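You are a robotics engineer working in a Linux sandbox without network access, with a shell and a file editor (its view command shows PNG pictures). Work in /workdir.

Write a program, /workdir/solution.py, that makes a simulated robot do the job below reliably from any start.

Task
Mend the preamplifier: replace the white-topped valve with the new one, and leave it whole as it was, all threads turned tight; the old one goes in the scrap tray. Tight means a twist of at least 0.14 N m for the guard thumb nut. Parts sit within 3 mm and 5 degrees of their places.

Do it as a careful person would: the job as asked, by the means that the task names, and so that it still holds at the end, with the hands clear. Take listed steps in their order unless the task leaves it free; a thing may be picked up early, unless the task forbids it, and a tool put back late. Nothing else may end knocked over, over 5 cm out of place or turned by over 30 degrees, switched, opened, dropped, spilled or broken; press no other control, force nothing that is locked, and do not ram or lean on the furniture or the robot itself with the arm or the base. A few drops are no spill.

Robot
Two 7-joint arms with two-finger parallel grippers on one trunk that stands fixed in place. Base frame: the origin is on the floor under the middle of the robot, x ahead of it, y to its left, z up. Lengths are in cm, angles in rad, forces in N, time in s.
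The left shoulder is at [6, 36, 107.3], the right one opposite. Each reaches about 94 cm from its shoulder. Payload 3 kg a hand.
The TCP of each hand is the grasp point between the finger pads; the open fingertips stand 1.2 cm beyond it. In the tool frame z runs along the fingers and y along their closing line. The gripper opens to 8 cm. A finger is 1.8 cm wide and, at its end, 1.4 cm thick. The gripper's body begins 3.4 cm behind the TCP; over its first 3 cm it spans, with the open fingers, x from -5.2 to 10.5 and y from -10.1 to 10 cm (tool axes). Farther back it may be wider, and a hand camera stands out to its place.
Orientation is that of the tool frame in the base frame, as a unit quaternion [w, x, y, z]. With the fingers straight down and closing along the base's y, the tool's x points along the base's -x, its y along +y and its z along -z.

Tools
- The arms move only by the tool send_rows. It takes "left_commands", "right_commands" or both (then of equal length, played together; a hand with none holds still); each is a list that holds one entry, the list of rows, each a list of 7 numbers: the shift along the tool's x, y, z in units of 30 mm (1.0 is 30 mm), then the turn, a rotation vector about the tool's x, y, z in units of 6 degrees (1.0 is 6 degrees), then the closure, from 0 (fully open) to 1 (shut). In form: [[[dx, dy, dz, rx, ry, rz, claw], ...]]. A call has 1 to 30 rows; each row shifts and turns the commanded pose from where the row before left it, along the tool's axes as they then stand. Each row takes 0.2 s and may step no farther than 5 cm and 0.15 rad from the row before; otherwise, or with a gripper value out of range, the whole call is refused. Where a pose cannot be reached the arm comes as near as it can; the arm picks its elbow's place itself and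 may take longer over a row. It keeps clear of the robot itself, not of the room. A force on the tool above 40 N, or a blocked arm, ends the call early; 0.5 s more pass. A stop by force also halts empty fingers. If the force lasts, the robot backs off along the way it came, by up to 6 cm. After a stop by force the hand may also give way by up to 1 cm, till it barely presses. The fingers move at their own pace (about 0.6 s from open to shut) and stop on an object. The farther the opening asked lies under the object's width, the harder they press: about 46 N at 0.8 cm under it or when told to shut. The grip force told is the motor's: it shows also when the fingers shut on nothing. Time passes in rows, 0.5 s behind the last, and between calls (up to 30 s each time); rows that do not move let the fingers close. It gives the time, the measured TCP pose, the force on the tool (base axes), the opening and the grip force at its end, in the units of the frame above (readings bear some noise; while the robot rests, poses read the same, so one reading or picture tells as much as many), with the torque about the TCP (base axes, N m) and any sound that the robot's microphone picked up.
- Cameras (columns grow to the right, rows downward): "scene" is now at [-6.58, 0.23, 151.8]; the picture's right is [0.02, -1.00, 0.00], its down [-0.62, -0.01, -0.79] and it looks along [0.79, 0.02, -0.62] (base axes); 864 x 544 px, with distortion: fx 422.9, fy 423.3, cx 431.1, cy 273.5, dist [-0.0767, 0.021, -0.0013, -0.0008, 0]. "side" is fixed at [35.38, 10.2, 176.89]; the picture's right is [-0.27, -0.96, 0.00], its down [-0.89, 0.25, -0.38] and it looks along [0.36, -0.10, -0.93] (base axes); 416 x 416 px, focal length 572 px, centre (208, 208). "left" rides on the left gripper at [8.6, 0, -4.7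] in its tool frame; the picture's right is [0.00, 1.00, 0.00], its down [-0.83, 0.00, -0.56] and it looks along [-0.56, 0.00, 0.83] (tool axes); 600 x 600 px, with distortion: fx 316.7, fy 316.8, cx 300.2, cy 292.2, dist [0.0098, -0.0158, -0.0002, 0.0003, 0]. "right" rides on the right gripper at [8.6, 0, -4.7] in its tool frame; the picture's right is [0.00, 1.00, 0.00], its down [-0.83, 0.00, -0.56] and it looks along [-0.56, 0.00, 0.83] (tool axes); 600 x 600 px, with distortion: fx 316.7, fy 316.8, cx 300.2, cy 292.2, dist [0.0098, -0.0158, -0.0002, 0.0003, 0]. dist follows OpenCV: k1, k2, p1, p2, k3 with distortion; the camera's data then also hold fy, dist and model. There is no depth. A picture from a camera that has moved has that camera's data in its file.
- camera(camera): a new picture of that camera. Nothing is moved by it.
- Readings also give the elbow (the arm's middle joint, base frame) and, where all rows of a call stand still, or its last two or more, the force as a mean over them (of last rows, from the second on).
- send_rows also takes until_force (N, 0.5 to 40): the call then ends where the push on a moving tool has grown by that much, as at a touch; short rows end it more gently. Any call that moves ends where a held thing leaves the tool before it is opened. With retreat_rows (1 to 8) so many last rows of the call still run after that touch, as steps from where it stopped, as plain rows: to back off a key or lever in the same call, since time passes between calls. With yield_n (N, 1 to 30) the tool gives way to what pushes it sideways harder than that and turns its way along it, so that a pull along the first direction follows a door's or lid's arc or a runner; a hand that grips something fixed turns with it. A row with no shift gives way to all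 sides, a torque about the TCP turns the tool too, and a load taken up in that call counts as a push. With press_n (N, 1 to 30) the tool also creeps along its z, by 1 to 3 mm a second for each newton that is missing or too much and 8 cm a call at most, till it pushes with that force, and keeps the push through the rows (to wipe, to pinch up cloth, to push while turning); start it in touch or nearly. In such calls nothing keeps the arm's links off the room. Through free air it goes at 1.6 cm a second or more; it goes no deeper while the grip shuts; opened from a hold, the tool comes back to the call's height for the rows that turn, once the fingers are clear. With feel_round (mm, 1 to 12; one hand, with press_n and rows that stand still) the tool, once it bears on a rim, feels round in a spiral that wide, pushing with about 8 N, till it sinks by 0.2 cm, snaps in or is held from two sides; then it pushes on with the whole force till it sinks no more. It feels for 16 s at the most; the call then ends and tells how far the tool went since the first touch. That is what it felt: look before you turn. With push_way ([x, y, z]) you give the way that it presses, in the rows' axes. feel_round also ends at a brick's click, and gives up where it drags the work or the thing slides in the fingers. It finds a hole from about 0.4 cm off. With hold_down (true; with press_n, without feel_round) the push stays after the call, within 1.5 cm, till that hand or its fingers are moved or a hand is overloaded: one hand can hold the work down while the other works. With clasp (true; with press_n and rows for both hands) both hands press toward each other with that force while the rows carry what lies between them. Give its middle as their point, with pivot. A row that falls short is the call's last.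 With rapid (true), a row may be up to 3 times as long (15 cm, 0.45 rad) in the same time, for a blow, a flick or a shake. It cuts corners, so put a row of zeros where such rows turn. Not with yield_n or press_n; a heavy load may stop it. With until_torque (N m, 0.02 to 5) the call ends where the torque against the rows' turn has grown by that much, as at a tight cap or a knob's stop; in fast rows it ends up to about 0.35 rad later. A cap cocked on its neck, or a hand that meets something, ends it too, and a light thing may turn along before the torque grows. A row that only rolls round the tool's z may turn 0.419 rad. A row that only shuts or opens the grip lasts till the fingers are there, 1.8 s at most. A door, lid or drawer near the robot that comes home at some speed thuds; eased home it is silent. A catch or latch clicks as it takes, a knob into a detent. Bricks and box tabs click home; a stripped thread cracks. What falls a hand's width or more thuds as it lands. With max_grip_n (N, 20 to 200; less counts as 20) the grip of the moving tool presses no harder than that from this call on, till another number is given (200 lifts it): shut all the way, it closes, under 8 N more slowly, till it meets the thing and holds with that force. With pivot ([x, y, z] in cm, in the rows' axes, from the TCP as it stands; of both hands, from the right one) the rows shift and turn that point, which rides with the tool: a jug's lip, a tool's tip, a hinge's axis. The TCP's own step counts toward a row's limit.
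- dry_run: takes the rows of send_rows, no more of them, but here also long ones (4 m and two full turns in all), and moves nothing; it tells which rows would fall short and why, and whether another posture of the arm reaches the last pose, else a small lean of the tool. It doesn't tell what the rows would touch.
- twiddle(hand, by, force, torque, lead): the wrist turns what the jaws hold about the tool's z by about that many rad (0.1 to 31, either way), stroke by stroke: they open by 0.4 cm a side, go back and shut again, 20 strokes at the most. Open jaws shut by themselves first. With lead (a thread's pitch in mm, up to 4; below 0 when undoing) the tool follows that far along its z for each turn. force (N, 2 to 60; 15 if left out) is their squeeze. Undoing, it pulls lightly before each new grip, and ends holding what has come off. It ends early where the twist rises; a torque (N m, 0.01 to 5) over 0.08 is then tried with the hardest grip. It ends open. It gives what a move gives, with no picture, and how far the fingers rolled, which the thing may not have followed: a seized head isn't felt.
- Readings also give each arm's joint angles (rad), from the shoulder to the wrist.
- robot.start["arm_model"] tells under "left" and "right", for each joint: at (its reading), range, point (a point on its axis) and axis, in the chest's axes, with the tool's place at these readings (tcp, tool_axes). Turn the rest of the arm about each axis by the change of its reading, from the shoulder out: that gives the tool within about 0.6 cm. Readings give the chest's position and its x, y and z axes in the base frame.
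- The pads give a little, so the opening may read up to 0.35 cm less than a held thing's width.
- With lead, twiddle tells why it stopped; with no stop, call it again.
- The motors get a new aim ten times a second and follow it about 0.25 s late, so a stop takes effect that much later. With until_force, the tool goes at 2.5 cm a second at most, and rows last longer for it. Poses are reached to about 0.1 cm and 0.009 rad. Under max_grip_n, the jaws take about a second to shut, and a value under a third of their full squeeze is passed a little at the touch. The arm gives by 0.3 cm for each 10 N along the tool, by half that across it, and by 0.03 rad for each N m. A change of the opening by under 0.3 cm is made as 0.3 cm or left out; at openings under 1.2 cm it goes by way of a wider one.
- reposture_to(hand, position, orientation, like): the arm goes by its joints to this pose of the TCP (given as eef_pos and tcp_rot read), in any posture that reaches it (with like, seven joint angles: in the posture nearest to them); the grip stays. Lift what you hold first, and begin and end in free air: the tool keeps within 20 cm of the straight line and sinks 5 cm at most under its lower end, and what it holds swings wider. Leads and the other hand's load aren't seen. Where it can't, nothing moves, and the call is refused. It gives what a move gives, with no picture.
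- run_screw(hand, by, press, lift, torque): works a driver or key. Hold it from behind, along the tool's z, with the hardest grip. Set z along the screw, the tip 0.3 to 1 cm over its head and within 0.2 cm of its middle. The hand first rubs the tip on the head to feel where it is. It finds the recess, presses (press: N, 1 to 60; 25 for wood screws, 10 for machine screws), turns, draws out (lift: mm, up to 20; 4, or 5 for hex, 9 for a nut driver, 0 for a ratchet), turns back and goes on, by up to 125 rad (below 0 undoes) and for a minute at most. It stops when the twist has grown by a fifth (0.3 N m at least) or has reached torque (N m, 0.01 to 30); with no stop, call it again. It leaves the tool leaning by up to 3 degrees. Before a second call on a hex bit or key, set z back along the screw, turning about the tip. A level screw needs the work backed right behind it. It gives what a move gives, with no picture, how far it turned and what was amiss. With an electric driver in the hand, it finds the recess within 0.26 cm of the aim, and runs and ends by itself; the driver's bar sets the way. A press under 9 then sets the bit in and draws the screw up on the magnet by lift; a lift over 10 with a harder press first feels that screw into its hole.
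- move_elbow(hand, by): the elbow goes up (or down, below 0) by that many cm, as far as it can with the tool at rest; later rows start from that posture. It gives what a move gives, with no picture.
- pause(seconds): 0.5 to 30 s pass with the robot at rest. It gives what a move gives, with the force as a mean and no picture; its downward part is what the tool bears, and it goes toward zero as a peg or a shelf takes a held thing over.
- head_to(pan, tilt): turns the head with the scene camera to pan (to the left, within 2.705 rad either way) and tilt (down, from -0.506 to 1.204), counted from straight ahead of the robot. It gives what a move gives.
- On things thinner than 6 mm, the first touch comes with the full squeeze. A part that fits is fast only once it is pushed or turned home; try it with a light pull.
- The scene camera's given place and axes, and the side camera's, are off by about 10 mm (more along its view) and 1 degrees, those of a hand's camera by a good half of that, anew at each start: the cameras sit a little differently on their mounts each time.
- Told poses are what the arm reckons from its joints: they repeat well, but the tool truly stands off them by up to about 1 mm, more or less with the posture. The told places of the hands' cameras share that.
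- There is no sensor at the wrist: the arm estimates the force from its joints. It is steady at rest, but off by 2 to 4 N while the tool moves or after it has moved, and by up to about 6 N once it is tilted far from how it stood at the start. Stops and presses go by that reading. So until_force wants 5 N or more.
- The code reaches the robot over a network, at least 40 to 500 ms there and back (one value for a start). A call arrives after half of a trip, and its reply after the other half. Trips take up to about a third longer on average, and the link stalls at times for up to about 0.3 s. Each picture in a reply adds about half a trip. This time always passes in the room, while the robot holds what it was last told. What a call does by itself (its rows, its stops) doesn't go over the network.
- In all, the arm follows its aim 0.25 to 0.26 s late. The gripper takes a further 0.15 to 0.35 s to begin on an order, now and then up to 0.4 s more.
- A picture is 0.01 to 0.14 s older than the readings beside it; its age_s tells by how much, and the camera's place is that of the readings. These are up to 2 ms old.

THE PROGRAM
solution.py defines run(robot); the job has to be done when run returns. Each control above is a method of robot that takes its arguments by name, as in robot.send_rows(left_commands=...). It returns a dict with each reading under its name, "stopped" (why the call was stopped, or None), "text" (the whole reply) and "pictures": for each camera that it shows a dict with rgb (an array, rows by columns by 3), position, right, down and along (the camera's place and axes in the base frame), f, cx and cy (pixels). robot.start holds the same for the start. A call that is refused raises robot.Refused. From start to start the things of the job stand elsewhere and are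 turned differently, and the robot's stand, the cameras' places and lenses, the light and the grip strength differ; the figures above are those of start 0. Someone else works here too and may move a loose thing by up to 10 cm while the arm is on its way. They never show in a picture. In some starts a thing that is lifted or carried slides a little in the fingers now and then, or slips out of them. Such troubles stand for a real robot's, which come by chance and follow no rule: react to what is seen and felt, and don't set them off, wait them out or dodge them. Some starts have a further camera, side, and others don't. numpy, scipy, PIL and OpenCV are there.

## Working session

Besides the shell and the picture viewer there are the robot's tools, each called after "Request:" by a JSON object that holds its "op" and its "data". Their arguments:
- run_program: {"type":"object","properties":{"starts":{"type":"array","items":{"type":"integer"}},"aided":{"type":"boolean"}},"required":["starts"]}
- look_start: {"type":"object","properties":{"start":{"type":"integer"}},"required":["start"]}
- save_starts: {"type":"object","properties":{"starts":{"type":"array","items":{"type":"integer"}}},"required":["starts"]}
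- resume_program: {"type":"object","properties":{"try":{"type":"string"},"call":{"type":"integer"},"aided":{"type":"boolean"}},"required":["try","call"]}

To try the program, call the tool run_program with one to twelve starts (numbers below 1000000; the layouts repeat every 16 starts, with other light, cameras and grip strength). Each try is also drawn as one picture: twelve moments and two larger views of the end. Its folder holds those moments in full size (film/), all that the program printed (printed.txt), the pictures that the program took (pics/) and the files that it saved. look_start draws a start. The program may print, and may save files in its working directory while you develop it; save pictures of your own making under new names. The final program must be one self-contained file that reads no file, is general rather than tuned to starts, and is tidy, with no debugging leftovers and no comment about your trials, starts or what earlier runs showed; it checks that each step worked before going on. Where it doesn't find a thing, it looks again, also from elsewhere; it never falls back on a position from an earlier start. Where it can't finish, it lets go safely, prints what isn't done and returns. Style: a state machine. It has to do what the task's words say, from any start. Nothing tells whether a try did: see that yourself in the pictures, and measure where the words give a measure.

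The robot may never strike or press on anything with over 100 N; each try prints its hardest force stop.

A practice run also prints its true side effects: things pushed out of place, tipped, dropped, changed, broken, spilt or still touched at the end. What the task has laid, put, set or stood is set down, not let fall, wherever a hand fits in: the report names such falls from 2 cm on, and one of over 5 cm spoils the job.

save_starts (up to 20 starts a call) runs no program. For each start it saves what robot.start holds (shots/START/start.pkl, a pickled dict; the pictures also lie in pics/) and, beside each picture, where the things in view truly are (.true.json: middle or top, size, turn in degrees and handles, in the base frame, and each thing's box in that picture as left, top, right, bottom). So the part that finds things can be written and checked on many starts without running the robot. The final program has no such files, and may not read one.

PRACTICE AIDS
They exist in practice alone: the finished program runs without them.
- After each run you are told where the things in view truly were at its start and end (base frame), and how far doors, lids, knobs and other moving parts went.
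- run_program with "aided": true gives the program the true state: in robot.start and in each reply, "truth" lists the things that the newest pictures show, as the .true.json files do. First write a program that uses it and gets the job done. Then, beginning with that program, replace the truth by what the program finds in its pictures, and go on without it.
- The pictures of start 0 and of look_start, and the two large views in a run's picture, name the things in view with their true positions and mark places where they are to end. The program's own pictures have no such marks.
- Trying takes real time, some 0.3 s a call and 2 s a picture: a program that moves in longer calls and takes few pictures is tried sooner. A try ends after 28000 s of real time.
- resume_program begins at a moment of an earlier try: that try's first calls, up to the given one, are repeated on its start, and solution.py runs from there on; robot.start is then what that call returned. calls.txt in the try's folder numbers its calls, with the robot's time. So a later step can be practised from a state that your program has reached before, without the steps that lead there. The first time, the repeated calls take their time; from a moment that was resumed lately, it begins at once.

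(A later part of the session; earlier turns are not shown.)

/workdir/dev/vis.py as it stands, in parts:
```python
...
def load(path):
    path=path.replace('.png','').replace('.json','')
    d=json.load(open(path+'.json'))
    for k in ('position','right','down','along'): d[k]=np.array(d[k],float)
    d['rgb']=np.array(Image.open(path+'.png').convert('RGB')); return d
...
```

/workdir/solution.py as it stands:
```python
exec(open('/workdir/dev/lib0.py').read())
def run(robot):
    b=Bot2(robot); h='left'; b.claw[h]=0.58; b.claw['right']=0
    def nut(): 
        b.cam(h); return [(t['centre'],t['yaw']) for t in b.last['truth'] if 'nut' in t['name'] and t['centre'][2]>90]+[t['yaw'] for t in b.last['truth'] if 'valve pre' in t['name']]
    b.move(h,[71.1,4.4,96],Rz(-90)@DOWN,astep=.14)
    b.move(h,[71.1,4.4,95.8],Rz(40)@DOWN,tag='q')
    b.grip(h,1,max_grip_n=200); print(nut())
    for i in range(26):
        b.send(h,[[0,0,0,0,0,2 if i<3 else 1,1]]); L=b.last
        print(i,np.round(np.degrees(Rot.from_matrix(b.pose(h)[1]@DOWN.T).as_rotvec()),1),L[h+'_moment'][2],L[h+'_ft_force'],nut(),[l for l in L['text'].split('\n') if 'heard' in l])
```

```bash
cd /workdir
mkdir -p src; cat > src/10_geometry.py <<'E'
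# ---------------------------------------------------------------- geometry (cm; poses are 4 x 4)

EX, EY, EZ = np.eye(3)


def unit(v):
    return v / np.maximum(np.linalg.norm(v, axis=-1, keepdims=True), 1e-12)


def pose(p=(0, 0, 0), R=np.eye(3)):
    T = np.eye(4)
    T[:3, :3], T[:3, 3] = R, p
    return T


def shift(x=0.0, y=0.0, z=0.0):
    return pose((x, y, z))


def turn(axis, degrees):
    return pose(R=cv2.Rodrigues(np.asarray(axis, float) * np.radians(degrees))[0])


def twist(v):
    """The pose for six numbers: a shift and a rotation vector."""
    return pose(v[:3], cv2.Rodrigues(np.asarray(v[3:], float))[0])


def rotvec(R):
    return Rotation.from_matrix(R[:3, :3]).as_rotvec()


def inv(T):
    return pose(-T[:3, :3].T @ T[:3, 3], T[:3, :3].T)


def carry(T, P):
    return np.asarray(P, float) @ T[:3, :3].T + T[:3, 3]


def heading(v):
    return float(np.degrees(np.arctan2(v[1], v[0])))


def wrap(degrees):
    return (degrees + 180.0) % 360.0 - 180.0


def between(a, b):
    """The angle between two directions, in degrees."""
    return float(np.degrees(np.arccos(np.clip(unit(a) @ unit(b), -1, 1))))


def apart(A, B):
    """How far two poses differ: (cm, degrees)."""
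    D = inv(A) @ B
    return float(np.linalg.norm(D[:3, 3])), float(np.degrees(np.linalg.norm(rotvec(D))))


def raised(T, dz):
    return shift(z=dz) @ T


def stroke(a, b, step):
    """Points and tangents along a straight edge."""
    a, b = np.asarray(a, float), np.asarray(b, float)
    n = max(2, int(np.linalg.norm(b - a) / step))
    return a + np.outer((np.arange(n) + 0.5) / n, b - a), np.tile(unit(b - a), (n, 1))


def circle(centre, r, step):
    """Points and tangents round a circle about z."""
    t = np.linspace(0, 2 * np.pi, max(12, int(2 * np.pi * r / step)), endpoint=False)
    return (np.asarray(centre, float) + r * np.stack([np.cos(t), np.sin(t), 0 * t], 1),
            np.stack([-np.sin(t), np.cos(t), 0 * t], 1))


class Box:
    """A block between two corners. Its edges count as outline unless it is plain."""

    def __init__(self, lo, hi, plain=False):
        self.lo, self.hi = np.minimum(lo, hi).astype(float), np.maximum(lo, hi).astype(float)
        self.plain = plain

    def outline(self, eye, step):
        edges, ends = [], (self.lo, self.hi)
        for k in range(0 if self.plain else 3):
            i, j = (k + 1) % 3, (k + 2) % 3
            for si, sj in itertools.product((0, 1), repeat=2):
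                if (eye[i] - ends[si][i]) * (si - 0.5) > 0 or (eye[j] - ends[sj][j]) * (sj - 0.5) > 0:
                    a, b = self.lo.copy(), self.hi.copy()
                    a[i] = b[i] = ends[si][i]
                    a[j] = b[j] = ends[sj][j]
                    edges.append(stroke(a, b, step))
        return edges

    def hides(self, eye, P):
        d = P - eye
        d = np.where(np.abs(d) < 1e-9, 1e-9, d)
        t0, t1 = (self.lo + 0.03 - eye) / d, (self.hi - 0.03 - eye) / d
        return np.maximum(np.minimum(t0, t1).max(-1), 0) < np.minimum(np.maximum(t0, t1).min(-1), 1)

    def distance(self, P):
        q = np.maximum(self.lo - P, P - self.hi)
        return np.linalg.norm(np.maximum(q, 0), axis=-1) + np.minimum(q.max(-1), 0)

    def skin(self, step):
        ticks = [np.linspace(a, b, 2 + int((b - a) / step)) for a, b in zip(self.lo, self.hi)]
        P = np.stack(np.meshgrid(*ticks), -1).reshape(-1, 3)
        return P[self.distance(P) > -1e-6]


class Round:
    """An upright cylinder or cone from z0 to z1; `rims` tells which of its two rims show as edges."""

    def __init__(self, r, z0, z1, x=0.0, y=0.0, r1=None, rims=(True, True), plain=False):
        self.r0, self.r1, self.z0, self.z1 = r, r if r1 is None else r1, z0, z1
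        self.xy, self.rims, self.plain = np.array([x, y], float), rims, plain

    def outline(self, eye, step):
        if self.plain:
            return []
        ends = ((self.r0, self.z0), (self.r1, self.z1))
        edges = [circle((*self.xy, z), r, step) for (r, z), shown in zip(ends, self.rims) if shown]
        off = eye[:2] - self.xy
        at_eye = self.r0 + (self.r1 - self.r0) * (eye[2] - self.z0) / (self.z1 - self.z0)
        if abs(at_eye) < np.linalg.norm(off):
            for side in (-1, 1):
                t = np.arctan2(off[1], off[0]) + side * np.arccos(at_eye / np.linalg.norm(off))
                way = np.array([np.cos(t), np.sin(t)])
                edges.append(stroke(*[(*(self.xy + r * way), z) for r, z in ends], step))
        return edges

    def hides(self, eye, P):
        d, off = P - eye, eye[:2] - self.xy
        a, b = np.maximum((d[..., :2] ** 2).sum(-1), 1e-9), d[..., :2] @ off
        disc = b * b - a * (off @ off - (min(self.r0, self.r1) - 0.03) ** 2)
        root = np.sqrt(np.maximum(disc, 0))
        dz = np.where(np.abs(d[..., 2]) < 1e-9, 1e-9, d[..., 2])
        t0, t1 = (self.z0 + 0.02 - eye[2]) / dz, (self.z1 - 0.02 - eye[2]) / dz
        enter = np.maximum(np.maximum((-b - root) / a, np.minimum(t0, t1)), 0)
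        return (disc > 0) & (enter < np.minimum(np.minimum((-b + root) / a, np.maximum(t0, t1)), 1))

    def distance(self, P):
        q = np.stack([np.linalg.norm(P[..., :2] - self.xy, axis=-1) - max(self.r0, self.r1),
                      np.maximum(self.z0 - P[..., 2], P[..., 2] - self.z1)], -1)
        return np.linalg.norm(np.maximum(q, 0), axis=-1) + np.minimum(q.max(-1), 0)

    def skin(self, step):
        ups = np.linspace(0, 1, 2 + int((self.z1 - self.z0) / step))
        return np.vstack([circle((*self.xy, self.z0 + u * (self.z1 - self.z0)),
                                 self.r0 + u * (self.r1 - self.r0), step)[0] for u in ups])


class Hole:
    """The mouth of a hole in a face that looks up (+1) or down (-1); it is outline only."""

    def __init__(self, r, z, x=0.0, y=0.0, facing=1):
        self.r, self.centre, self.facing = r, np.array([x, y, z], float), facing

    def outline(self, eye, step):
        seen = self.facing * unit(eye - self.centre)[2] > 0.2
        return [circle(self.centre, self.r, step / 3)] if seen else []


def solids(shapes):
    return [s for s in shapes if not isinstance(s, Hole)]


def skin(shapes, step):
    return np.vstack([s.skin(step) for s in solids(shapes)])


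def hidden(bodies, eye, P):
    """Which points the bodies, given as (shapes, pose), hide from the eye."""
    gone = np.zeros(P.shape[:-1], bool)
    for shapes, T in bodies:
        local_eye, local = carry(inv(T), eye), carry(inv(T), P)
        for s in solids(shapes):
            gone |= s.hides(local_eye, local)
    return gone


def distance(bodies, P):
    """How far each point is from the nearest of the bodies."""
    least = np.full(P.shape[:-1], 99.0)
    for shapes, T in bodies:
        local = carry(inv(T), P)
        for s in solids(shapes):
            least = np.minimum(least, s.distance(local))
    return least
E
cat > src/00_head.py <<'E'
import itertools

import cv2
import numpy as np
from scipy.spatial.transform import Rotation

E
cat > dev/geo_fit.py <<'E'
# fit part sizes + hand-eye to saved pictures (dev only)
import sys; sys.path.insert(0,'/workdir/dev')
for f in ('00_head','10_geometry'): exec(open(f'/workdir/src/{f}.py').read())
import vis
from PIL import Image
np.set_printoptions(suppress=True,precision=3,linewidth=150)
def camT(c):
    R=np.stack([c['right'],c['down'],c['along']],1); u,_,v=np.linalg.svd(R); return pose(c['position'],u@v)
def proj(c,T,P):
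    Q=carry(inv(T),P); x=Q[...,0]/Q[...,2]; y=Q[...,1]/Q[...,2]
    k1,k2,p1,p2,k3=c['dist']; r=x*x+y*y; g=1+k1*r+k2*r*r+k3*r**3
    return np.stack([c['cx']+c['f']*(x*g+2*p1*x*y+p2*(r+2*x*x)),c['cy']+c['fy']*(y*g+p1*(r+2*y*y)+2*p2*x*y)],-1)
CAM=pose((8.6,0,-4.7),np.stack([[0,1,0],unit(np.array([-.8275,0,-.5615])),unit(np.array([-.5615,0,.8275]))],1))
def hand(g):
    o=[Box((-3.3,-10.4,-12),(3.3,10.4,-3.2),True)]
    for s in(-1,1): o+=[Box((-1.05,s*(g/2-.15),-1.4),(1.05,s*(g/2+1.6),1.35),True),Box((-1.2,s*(g/2),-3.6),(1.2,s*(g/2+2.9),-.6),True)]
    return o
def edges(c,uv,n,w):
    k=np.arange(-w-1,w+1.01,.5); t=np.stack([-n[:,1],n[:,0]],1)
    im=c['f32']; pr=0
    for a in(-1.5,0,1.5):
        g=(uv[:,None]+k[None,:,None]*n[:,None]+a*t[:,None]).astype(np.float32); pr=pr+cv2.remap(im,g[...,0],g[...,1],cv2.INTER_LINEAR)/3
    d=np.linalg.norm(pr[:,2:]-pr[:,:-2],axis=2); kk=k[1:-1]
    pk=(d[:,1:-1]>=d[:,2:])&(d[:,1:-1]>d[:,:-2])
    sc=np.where(pk,np.sqrt(d[:,1:-1])*np.exp(-.5*(kk[1:-1]/(.6*w))**2),0); i=sc.argmax(1)+1; r=np.arange(len(i))
    a,b,cc=d[r,i-1],d[r,i],d[r,i+1]; off=kk[i]+.25*(a-cc)/np.minimum(a-2*b+cc,-1e-6)
    return off,np.where(sc.max(1)>0,b,0)
def solve(frames,par,free,sched,quiet=False):
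    """frames: list of (cam dict, gap, scene(par)->[(shapes,T)], eye key)"""
    def camp(fr,par): return camT(fr[0])@twist(np.array([par[fr[3]+str(i)] for i in range(6)]))
    def cont(bodies,eye,counts=None):
        P=[];D=[]
        for sh,T in bodies:
            for s in sh:
                for p,d in s.outline(carry(inv(T),eye),.35): P.append(carry(T,p));D.append(d@T[:3,:3].T)
        return P,D
    for w in sched:
        Js=[];rs=[];ws=[];dbg=[]
        for fr in frames:
            c=fr[0]; c.setdefault('f32',cv2.GaussianBlur(c['rgb'].astype(np.float32),(0,0),.6))
            T=camp(fr,par); eye=T[:3,3]; B=fr[2](par,camT(c)@inv(CAM)); Pl,Dl=cont(B,eye); P=np.vstack(Pl);D=np.vstack(Dl)
            uv=proj(c,T,P); ok=~hidden(B+[(hand(fr[1]),camT(c)@inv(CAM))],eye,P)&(uv>8).all(1)&(uv<592).all(1)&(carry(inv(T),P)[:,2]>1)
            t=unit(proj(c,T,P+.01*D)-uv); n=np.stack([t[:,1],-t[:,0]],1)
            off,st=edges(c,uv[ok],n[ok],w); J=[]
            for k in free:
                e=1e-5; p2=dict(par); p2[k]+=e; P2=cont(fr[2](p2,camT(c)@inv(CAM)),eye)[0]
                P2=np.vstack([b if a.shape==b.shape else a for a,b in zip(Pl,P2)])
                J.append(((proj(c,camp(fr,p2),P2[ok])-uv[ok])*n[ok]).sum(1)/e)
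            Js.append(np.array(J).T); rs.append(off); ws.append(np.clip((st-4)/10,0,1)); dbg.append((uv[ok],n[ok],off,ws[-1]))
        J=np.vstack(Js);r=np.concatenate(rs);w0=np.concatenate(ws);x=np.zeros(len(free))
        for it in range(8):
            W=w0/(1+((r-J@x)/max(.4,w/5))**2)**2 if it else w0/(1+(r/w*2)**2)
            H=J.T@(J*W[:,None])+np.eye(len(free))*20; x=np.linalg.solve(H,J.T@(W*r))
        for k,v in zip(free,x): par[k]+=v
        if not quiet: print(w,'n',int((w0>.5).sum()),'med',np.median(np.abs((r-J@x)[w0>.5])).round(2))
    return dbg
def draw(c,d,s=2,crop=None):
    im=cv2.resize(c['rgb'],None,fx=s,fy=s,interpolation=cv2.INTER_CUBIC)
    for p,n,o,w in zip(*d): cv2.circle(im,tuple(np.round((p+.5)*s-.5).astype(int)),1,(0,255,0) if abs(o)<.8 and w>.2 else (255,0,0),-1)
    return im if crop is None else im[crop[1]*s:crop[3]*s,crop[0]*s:crop[2]*s]
E
cat > /tmp/g1.py <<'E'
exec(open('/workdir/dev/geo_fit.py').read())
par=dict(cx0=-3.8,cx1=7.2,cy=8,ch=4.4,tx0=3.6,tx1=6.6,ty=3.5,th=9,sr=1.6,sh=6.1,pr=.5,py=5.6,dr=.25,dh=15.5,plx=2.2,ply=6.8,plh=1.1,pls=.33,nr=1.03,nb=14.7,nh=.27,shr=1.92,shh=1.1,sht=13.1)
def amp(p): return [Box((p['cx0'],-p['cy'],0),(p['cx1'],p['cy'],p['ch'])),Box((p['tx0'],-p['ty'],p['ch']),(p['tx1'],p['ty'],p['th'])),Box((-5,-7,1),(-3.8,-2,3.3),True)]+[s for y in(-1,1) for s in(Round(p['pr'],p['ch'],13.4,y=y*p['py'],rims=(0,1)),Round(p['dr'],13.4,p['dh'],y=y*p['py'],rims=(0,1)))]
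def plate(p,holes=False): return [Box((-p['plx'],-p['ply'],13.4),(p['plx'],p['ply'],14.4)),Hole(p['plh'],14.4)]
def nut(p,y): return [Round(p['nr'],p['nb'],15.9,y=y*p['py']),Hole(p['nh'],15.9,y=y*p['py'])]
def shield(p): return [Round(p['shr'],p['ch'],p['sht']),Hole(p['shh'],p['sht'])]
def valve(p): return [Round(p['sr'],p['ch'],p['sh']),Round(1.55,6.1,8.2,plain=True),Round(1.4,8.2,12.8,plain=True)]
def at(p,k): return shift(p[k+'x'],p[k+'y'],p[k+'z'])@turn(EZ,p[k+'a'])
A='/workdir/runs/002_start0/pics/';B='/workdir/runs/005_start5/pics/'
par.update(Ax=76.1,Ay=5,Az=80,Aa=0,Bx=71.1,By=10,Bz=80,Ba=0)
for k in 'ab':
    for i in range(6): par[k+str(i)]=0
par['b0']=-.45
full=lambda p,H:[(amp(p)+plate(p)+nut(p,1)+nut(p,-1)+shield(p),at(p,'A'))]
fr=[(vis.load(A+n+'_left'),8,full,'a') for n in('003','006','008','010','013','015','017','022')]
fb=[(vis.load(B+'068_left'),7.3,lambda p,H:[(amp(p)+plate(p)+shield(p),at(p,'B'))],'b'),(vis.load(B+'066_left'),3.6,lambda p,H:[(amp(p)+plate(p)+shield(p),at(p,'B'))],'b')]
fb+=[(vis.load(B+n+'_left'),5.6,lambda p,H:[(amp(p)+shield(p),at(p,'B'))],'b') for n in('088','090')]
fb+=[(vis.load(B+n+'_left'),5.6,lambda p,H:[(amp(p)+valve(p),at(p,'B'))],'b') for n in('111','113','115','117')]
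fb+=[(vis.load('/workdir/runs/003_start5/pics/003_left'),3.6,lambda p,H:[(amp(p)+plate(p)+nut(p,1)+nut(p,-1)+shield(p),at(p,'B'))],'b')]
he=[k+str(i) for k in 'ab' for i in range(6)]
solve(fr+fb,par,he,[14,10,6,4])
dims='cx0 cx1 cy ch tx0 tx1 ty th sr sh pr dr dh plx ply plh nr nb nh shr shh sht'.split()
solve(fr+fb,par,'tx0 tx1 ty th'.split(),[16,12,8,4])
d=solve(fr+fb,par,he+dims+['Ax','Ay','Az','Aa','Bx','By','Bz','Ba'],[6,4,3,2,2])
print({k:round(float(v),3) for k,v in par.items()})
al=fr+fb
Image.fromarray(np.vstack([np.hstack([draw(al[i][0],d[i],1) for i in r]) for r in ((3,5,7),(8,10,13))])).save('/tmp/a.png')
E
time python3 /tmp/g1.py
```

```text
14 n 5663 med 2.31
10 n 5639 med 1.46
6 n 5333 med 1.1
4 n 5053 med 0.85
16 n 6262 med 1.23
12 n 6136 med 1.05
8 n 5970 med 0.93
4 n 5583 med 0.81
6 n 5797 med 0.46
4 n 5738 med 0.37
3 n 5674 med 0.35
2 n 5494 med 0.33
2 n 5497 med 0.33
{'cx0': -3.686, 'cx1': 7.114, 'cy': 7.96, 'ch': 4.421, 'tx0': 4.237, 'tx1': 6.813, 'ty': 3.94, 'th': 8.49, 'sr': 1.658, 'sh': 6.049, 'pr': 0.493, 'py': 5.6, 'dr': 0.235, 'dh': 15.418, 'plx': 2.168, 'ply': 6.801, 'plh': 1.195, 'pls': 0.33, 'nr': 1.043, 'nb': 14.8, 'nh': 0.266, 'shr': 1.908, 'shh': 0.971, 'sht': 12.965, 'Ax': 76.179, 'Ay': 4.927, 'Az': 79.892, 'Aa': -0.015, 'Bx': 71.09, 'By': 9.942, 'Bz': 79.786, 'Ba': 0.04, 'a0': -0.467, 'a1': 0.127, 'a2': -1.267, 'a3': 0.0, 'a4': 0.007, 'a5': -0.007, 'b0': -0.449, 'b1': -0.423, 'b2': 0.332, 'b3': -0.001, 'b4': 0.006, 'b5': 0.003}
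real	0m9.924s
user	0m10.274s
sys	0m0.248s
```

View /tmp/a.png

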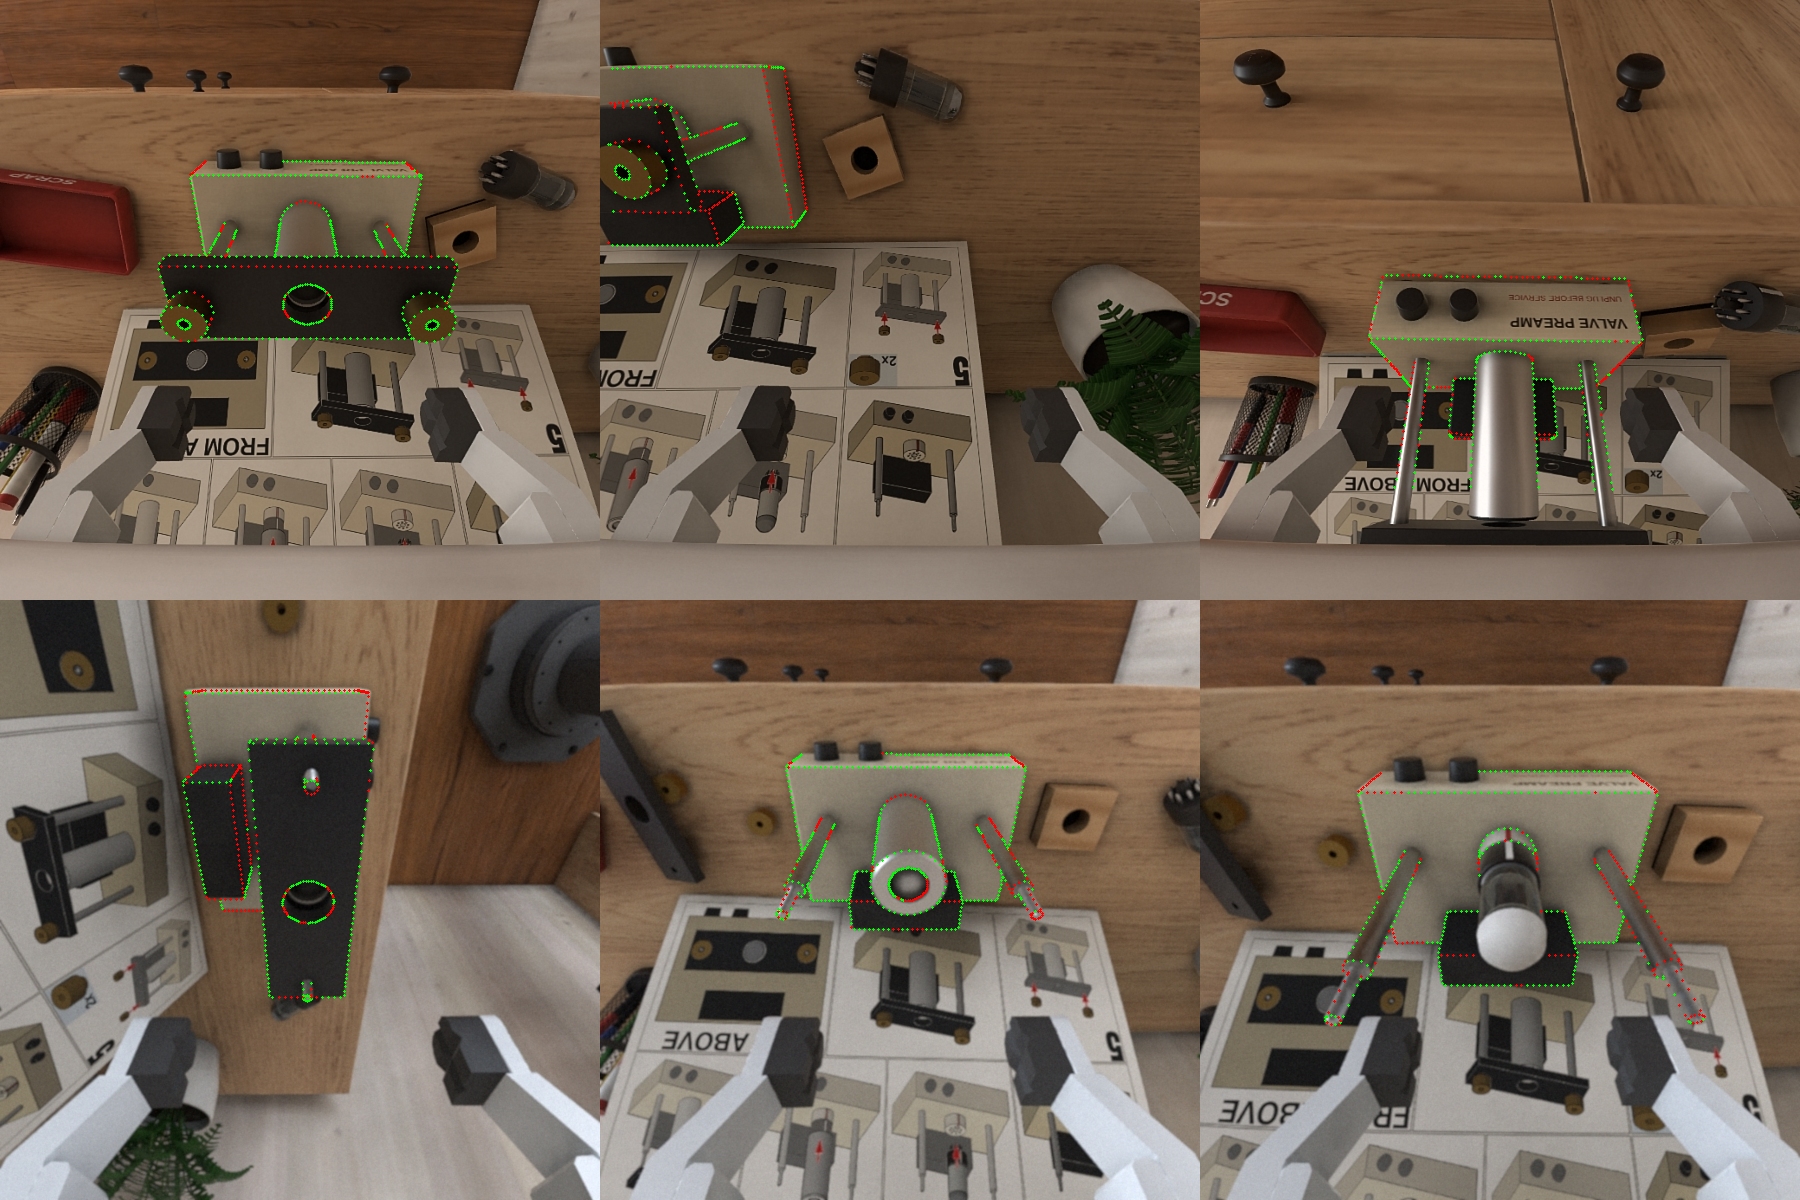

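```bash
cd /workdir; ls -la . src dev; cat src/00_head.py src/10_geometry.py
```

```text
.:
total 44
drwxr-xr-x  8 agent agent 4096 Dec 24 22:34 .
drwxr-xr-x 22 root  root  4096 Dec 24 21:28 ..
drwxr-xr-x  2 agent agent 4096 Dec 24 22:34 dev
drwxr-xr-x  2 agent agent 4096 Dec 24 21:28 pics
drwxr-xr-x 14 agent agent 4096 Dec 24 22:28 runs
drwxr-xr-x 18 agent agent 4096 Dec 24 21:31 shots
-rw-r--r--  1 agent agent  732 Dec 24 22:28 solution.py
drwxr-xr-x  2 agent agent 4096 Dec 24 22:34 src
drwxr-xr-x  3 agent agent 4096 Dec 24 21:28 start0
-rw-r--r--  1 agent agent  744 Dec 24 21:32 summ.py

dev:
total 28
drwxr-xr-x 2 agent agent 4096 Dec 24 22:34 .
drwxr-xr-x 8 agent agent 4096 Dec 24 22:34 ..
-rw-r--r-- 1 agent agent 3770 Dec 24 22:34 geo_fit.py
-rw-r--r-- 1 agent agent 4100 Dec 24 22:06 lib0.py
-rw-r--r-- 1 agent agent  665 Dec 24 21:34 mont.py
-rw-r--r-- 1 agent agent 1217 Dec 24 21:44 vis.py

src:
total 20
drwxr-xr-x 2 agent agent 4096 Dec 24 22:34 .
drwxr-xr-x 8 agent agent 4096 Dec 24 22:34 ..
-rw-r--r-- 1 agent agent   94 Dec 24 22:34 00_head.py
-rw-r--r-- 1 agent agent 6869 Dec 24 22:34 10_geometry.py
import itertools

import cv2
import numpy as np
from scipy.spatial.transform import Rotation

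# ---------------------------------------------------------------- geometry (cm; poses are 4 x 4)

EX, EY, EZ = np.eye(3)


def unit(v):
    return v / np.maximum(np.linalg.norm(v, axis=-1, keepdims=True), 1e-12)


def pose(p=(0, 0, 0), R=np.eye(3)):
    T = np.eye(4)
    T[:3, :3], T[:3, 3] = R, p
    return T


def shift(x=0.0, y=0.0, z=0.0):
    return pose((x, y, z))


def turn(axis, degrees):
    return pose(R=cv2.Rodrigues(np.asarray(axis, float) * np.radians(degrees))[0])


def twist(v):
    """The pose for six numbers: a shift and a rotation vector."""
    return pose(v[:3], cv2.Rodrigues(np.asarray(v[3:], float))[0])


def rotvec(R):
    return Rotation.from_matrix(R[:3, :3]).as_rotvec()


def inv(T):
    return pose(-T[:3, :3].T @ T[:3, 3], T[:3, :3].T)


def carry(T, P):
    return np.asarray(P, float) @ T[:3, :3].T + T[:3, 3]


def heading(v):
    return float(np.degrees(np.arctan2(v[1], v[0])))


def wrap(degrees):
    return (degrees + 180.0) % 360.0 - 180.0


def between(a, b):
    """The angle between two directions, in degrees."""
    return float(np.degrees(np.arccos(np.clip(unit(a) @ unit(b), -1, 1))))


def apart(A, B):
    """How far two poses differ: (cm, degrees)."""
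    D = inv(A) @ B
    return float(np.linalg.norm(D[:3, 3])), float(np.degrees(np.linalg.norm(rotvec(D))))


def raised(T, dz):
    return shift(z=dz) @ T


def stroke(a, b, step):
    """Points and tangents along a straight edge."""
    a, b = np.asarray(a, float), np.asarray(b, float)
    n = max(2, int(np.linalg.norm(b - a) / step))
    return a + np.outer((np.arange(n) + 0.5) / n, b - a), np.tile(unit(b - a), (n, 1))


def circle(centre, r, step):
    """Points and tangents round a circle about z."""
    t = np.linspace(0, 2 * np.pi, max(12, int(2 * np.pi * r / step)), endpoint=False)
    return (np.asarray(centre, float) + r * np.stack([np.cos(t), np.sin(t), 0 * t], 1),
            np.stack([-np.sin(t), np.cos(t), 0 * t], 1))


class Box:
    """A block between two corners. Its edges count as outline unless it is plain."""

    def __init__(self, lo, hi, plain=False):
        self.lo, self.hi = np.minimum(lo, hi).astype(float), np.maximum(lo, hi).astype(float)
        self.plain = plain

    def outline(self, eye, step):
        edges, ends = [], (self.lo, self.hi)
        for k in range(0 if self.plain else 3):
            i, j = (k + 1) % 3, (k + 2) % 3
            for si, sj in itertools.product((0, 1), repeat=2):
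                if (eye[i] - ends[si][i]) * (si - 0.5) > 0 or (eye[j] - ends[sj][j]) * (sj - 0.5) > 0:
                    a, b = self.lo.copy(), self.hi.copy()
                    a[i] = b[i] = ends[si][i]
                    a[j] = b[j] = ends[sj][j]
                    edges.append(stroke(a, b, step))
        return edges

    def hides(self, eye, P):
        d = P - eye
        d = np.where(np.abs(d) < 1e-9, 1e-9, d)
        t0, t1 = (self.lo + 0.03 - eye) / d, (self.hi - 0.03 - eye) / d
        return np.maximum(np.minimum(t0, t1).max(-1), 0) < np.minimum(np.maximum(t0, t1).min(-1), 1)

    def distance(self, P):
        q = np.maximum(self.lo - P, P - self.hi)
        return np.linalg.norm(np.maximum(q, 0), axis=-1) + np.minimum(q.max(-1), 0)

    def skin(self, step):
        ticks = [np.linspace(a, b, 2 + int((b - a) / step)) for a, b in zip(self.lo, self.hi)]
        P = np.stack(np.meshgrid(*ticks), -1).reshape(-1, 3)
        return P[self.distance(P) > -1e-6]


class Round:
    """An upright cylinder or cone from z0 to z1; `rims` tells which of its two rims show as edges."""

    def __init__(self, r, z0, z1, x=0.0, y=0.0, r1=None, rims=(True, True), plain=False):
        self.r0, self.r1, self.z0, self.z1 = r, r if r1 is None else r1, z0, z1
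        self.xy, self.rims, self.plain = np.array([x, y], float), rims, plain

    def outline(self, eye, step):
        if self.plain:
            return []
        ends = ((self.r0, self.z0), (self.r1, self.z1))
        edges = [circle((*self.xy, z), r, step) for (r, z), shown in zip(ends, self.rims) if shown]
        off = eye[:2] - self.xy
        at_eye = self.r0 + (self.r1 - self.r0) * (eye[2] - self.z0) / (self.z1 - self.z0)
        if abs(at_eye) < np.linalg.norm(off):
            for side in (-1, 1):
                t = np.arctan2(off[1], off[0]) + side * np.arccos(at_eye / np.linalg.norm(off))
                way = np.array([np.cos(t), np.sin(t)])
                edges.append(stroke(*[(*(self.xy + r * way), z) for r, z in ends], step))
        return edges

    def hides(self, eye, P):
        d, off = P - eye, eye[:2] - self.xy
        a, b = np.maximum((d[..., :2] ** 2).sum(-1), 1e-9), d[..., :2] @ off
        disc = b * b - a * (off @ off - (min(self.r0, self.r1) - 0.03) ** 2)
        root = np.sqrt(np.maximum(disc, 0))
        dz = np.where(np.abs(d[..., 2]) < 1e-9, 1e-9, d[..., 2])
        t0, t1 = (self.z0 + 0.02 - eye[2]) / dz, (self.z1 - 0.02 - eye[2]) / dz
        enter = np.maximum(np.maximum((-b - root) / a, np.minimum(t0, t1)), 0)
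        return (disc > 0) & (enter < np.minimum(np.minimum((-b + root) / a, np.maximum(t0, t1)), 1))

    def distance(self, P):
        q = np.stack([np.linalg.norm(P[..., :2] - self.xy, axis=-1) - max(self.r0, self.r1),
                      np.maximum(self.z0 - P[..., 2], P[..., 2] - self.z1)], -1)
        return np.linalg.norm(np.maximum(q, 0), axis=-1) + np.minimum(q.max(-1), 0)

    def skin(self, step):
        ups = np.linspace(0, 1, 2 + int((self.z1 - self.z0) / step))
        return np.vstack([circle((*self.xy, self.z0 + u * (self.z1 - self.z0)),
                                 self.r0 + u * (self.r1 - self.r0), step)[0] for u in ups])


class Hole:
    """The mouth of a hole in a face that looks up (+1) or down (-1); it is outline only."""

    def __init__(self, r, z, x=0.0, y=0.0, facing=1):
        self.r, self.centre, self.facing = r, np.array([x, y, z], float), facing

    def outline(self, eye, step):
        seen = self.facing * unit(eye - self.centre)[2] > 0.2
        return [circle(self.centre, self.r, step / 3)] if seen else []


def solids(shapes):
    return [s for s in shapes if not isinstance(s, Hole)]


def skin(shapes, step):
    return np.vstack([s.skin(step) for s in solids(shapes)])


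def hidden(bodies, eye, P):
    """Which points the bodies, given as (shapes, pose), hide from the eye."""
    gone = np.zeros(P.shape[:-1], bool)
    for shapes, T in bodies:
        local_eye, local = carry(inv(T), eye), carry(inv(T), P)
        for s in solids(shapes):
            gone |= s.hides(local_eye, local)
    return gone


def distance(bodies, P):
    """How far each point is from the nearest of the bodies."""
    least = np.full(P.shape[:-1], 99.0)
    for shapes, T in bodies:
        local = carry(inv(T), P)
        for s in solids(shapes):
            least = np.minimum(least, s.distance(local))
    return least
```

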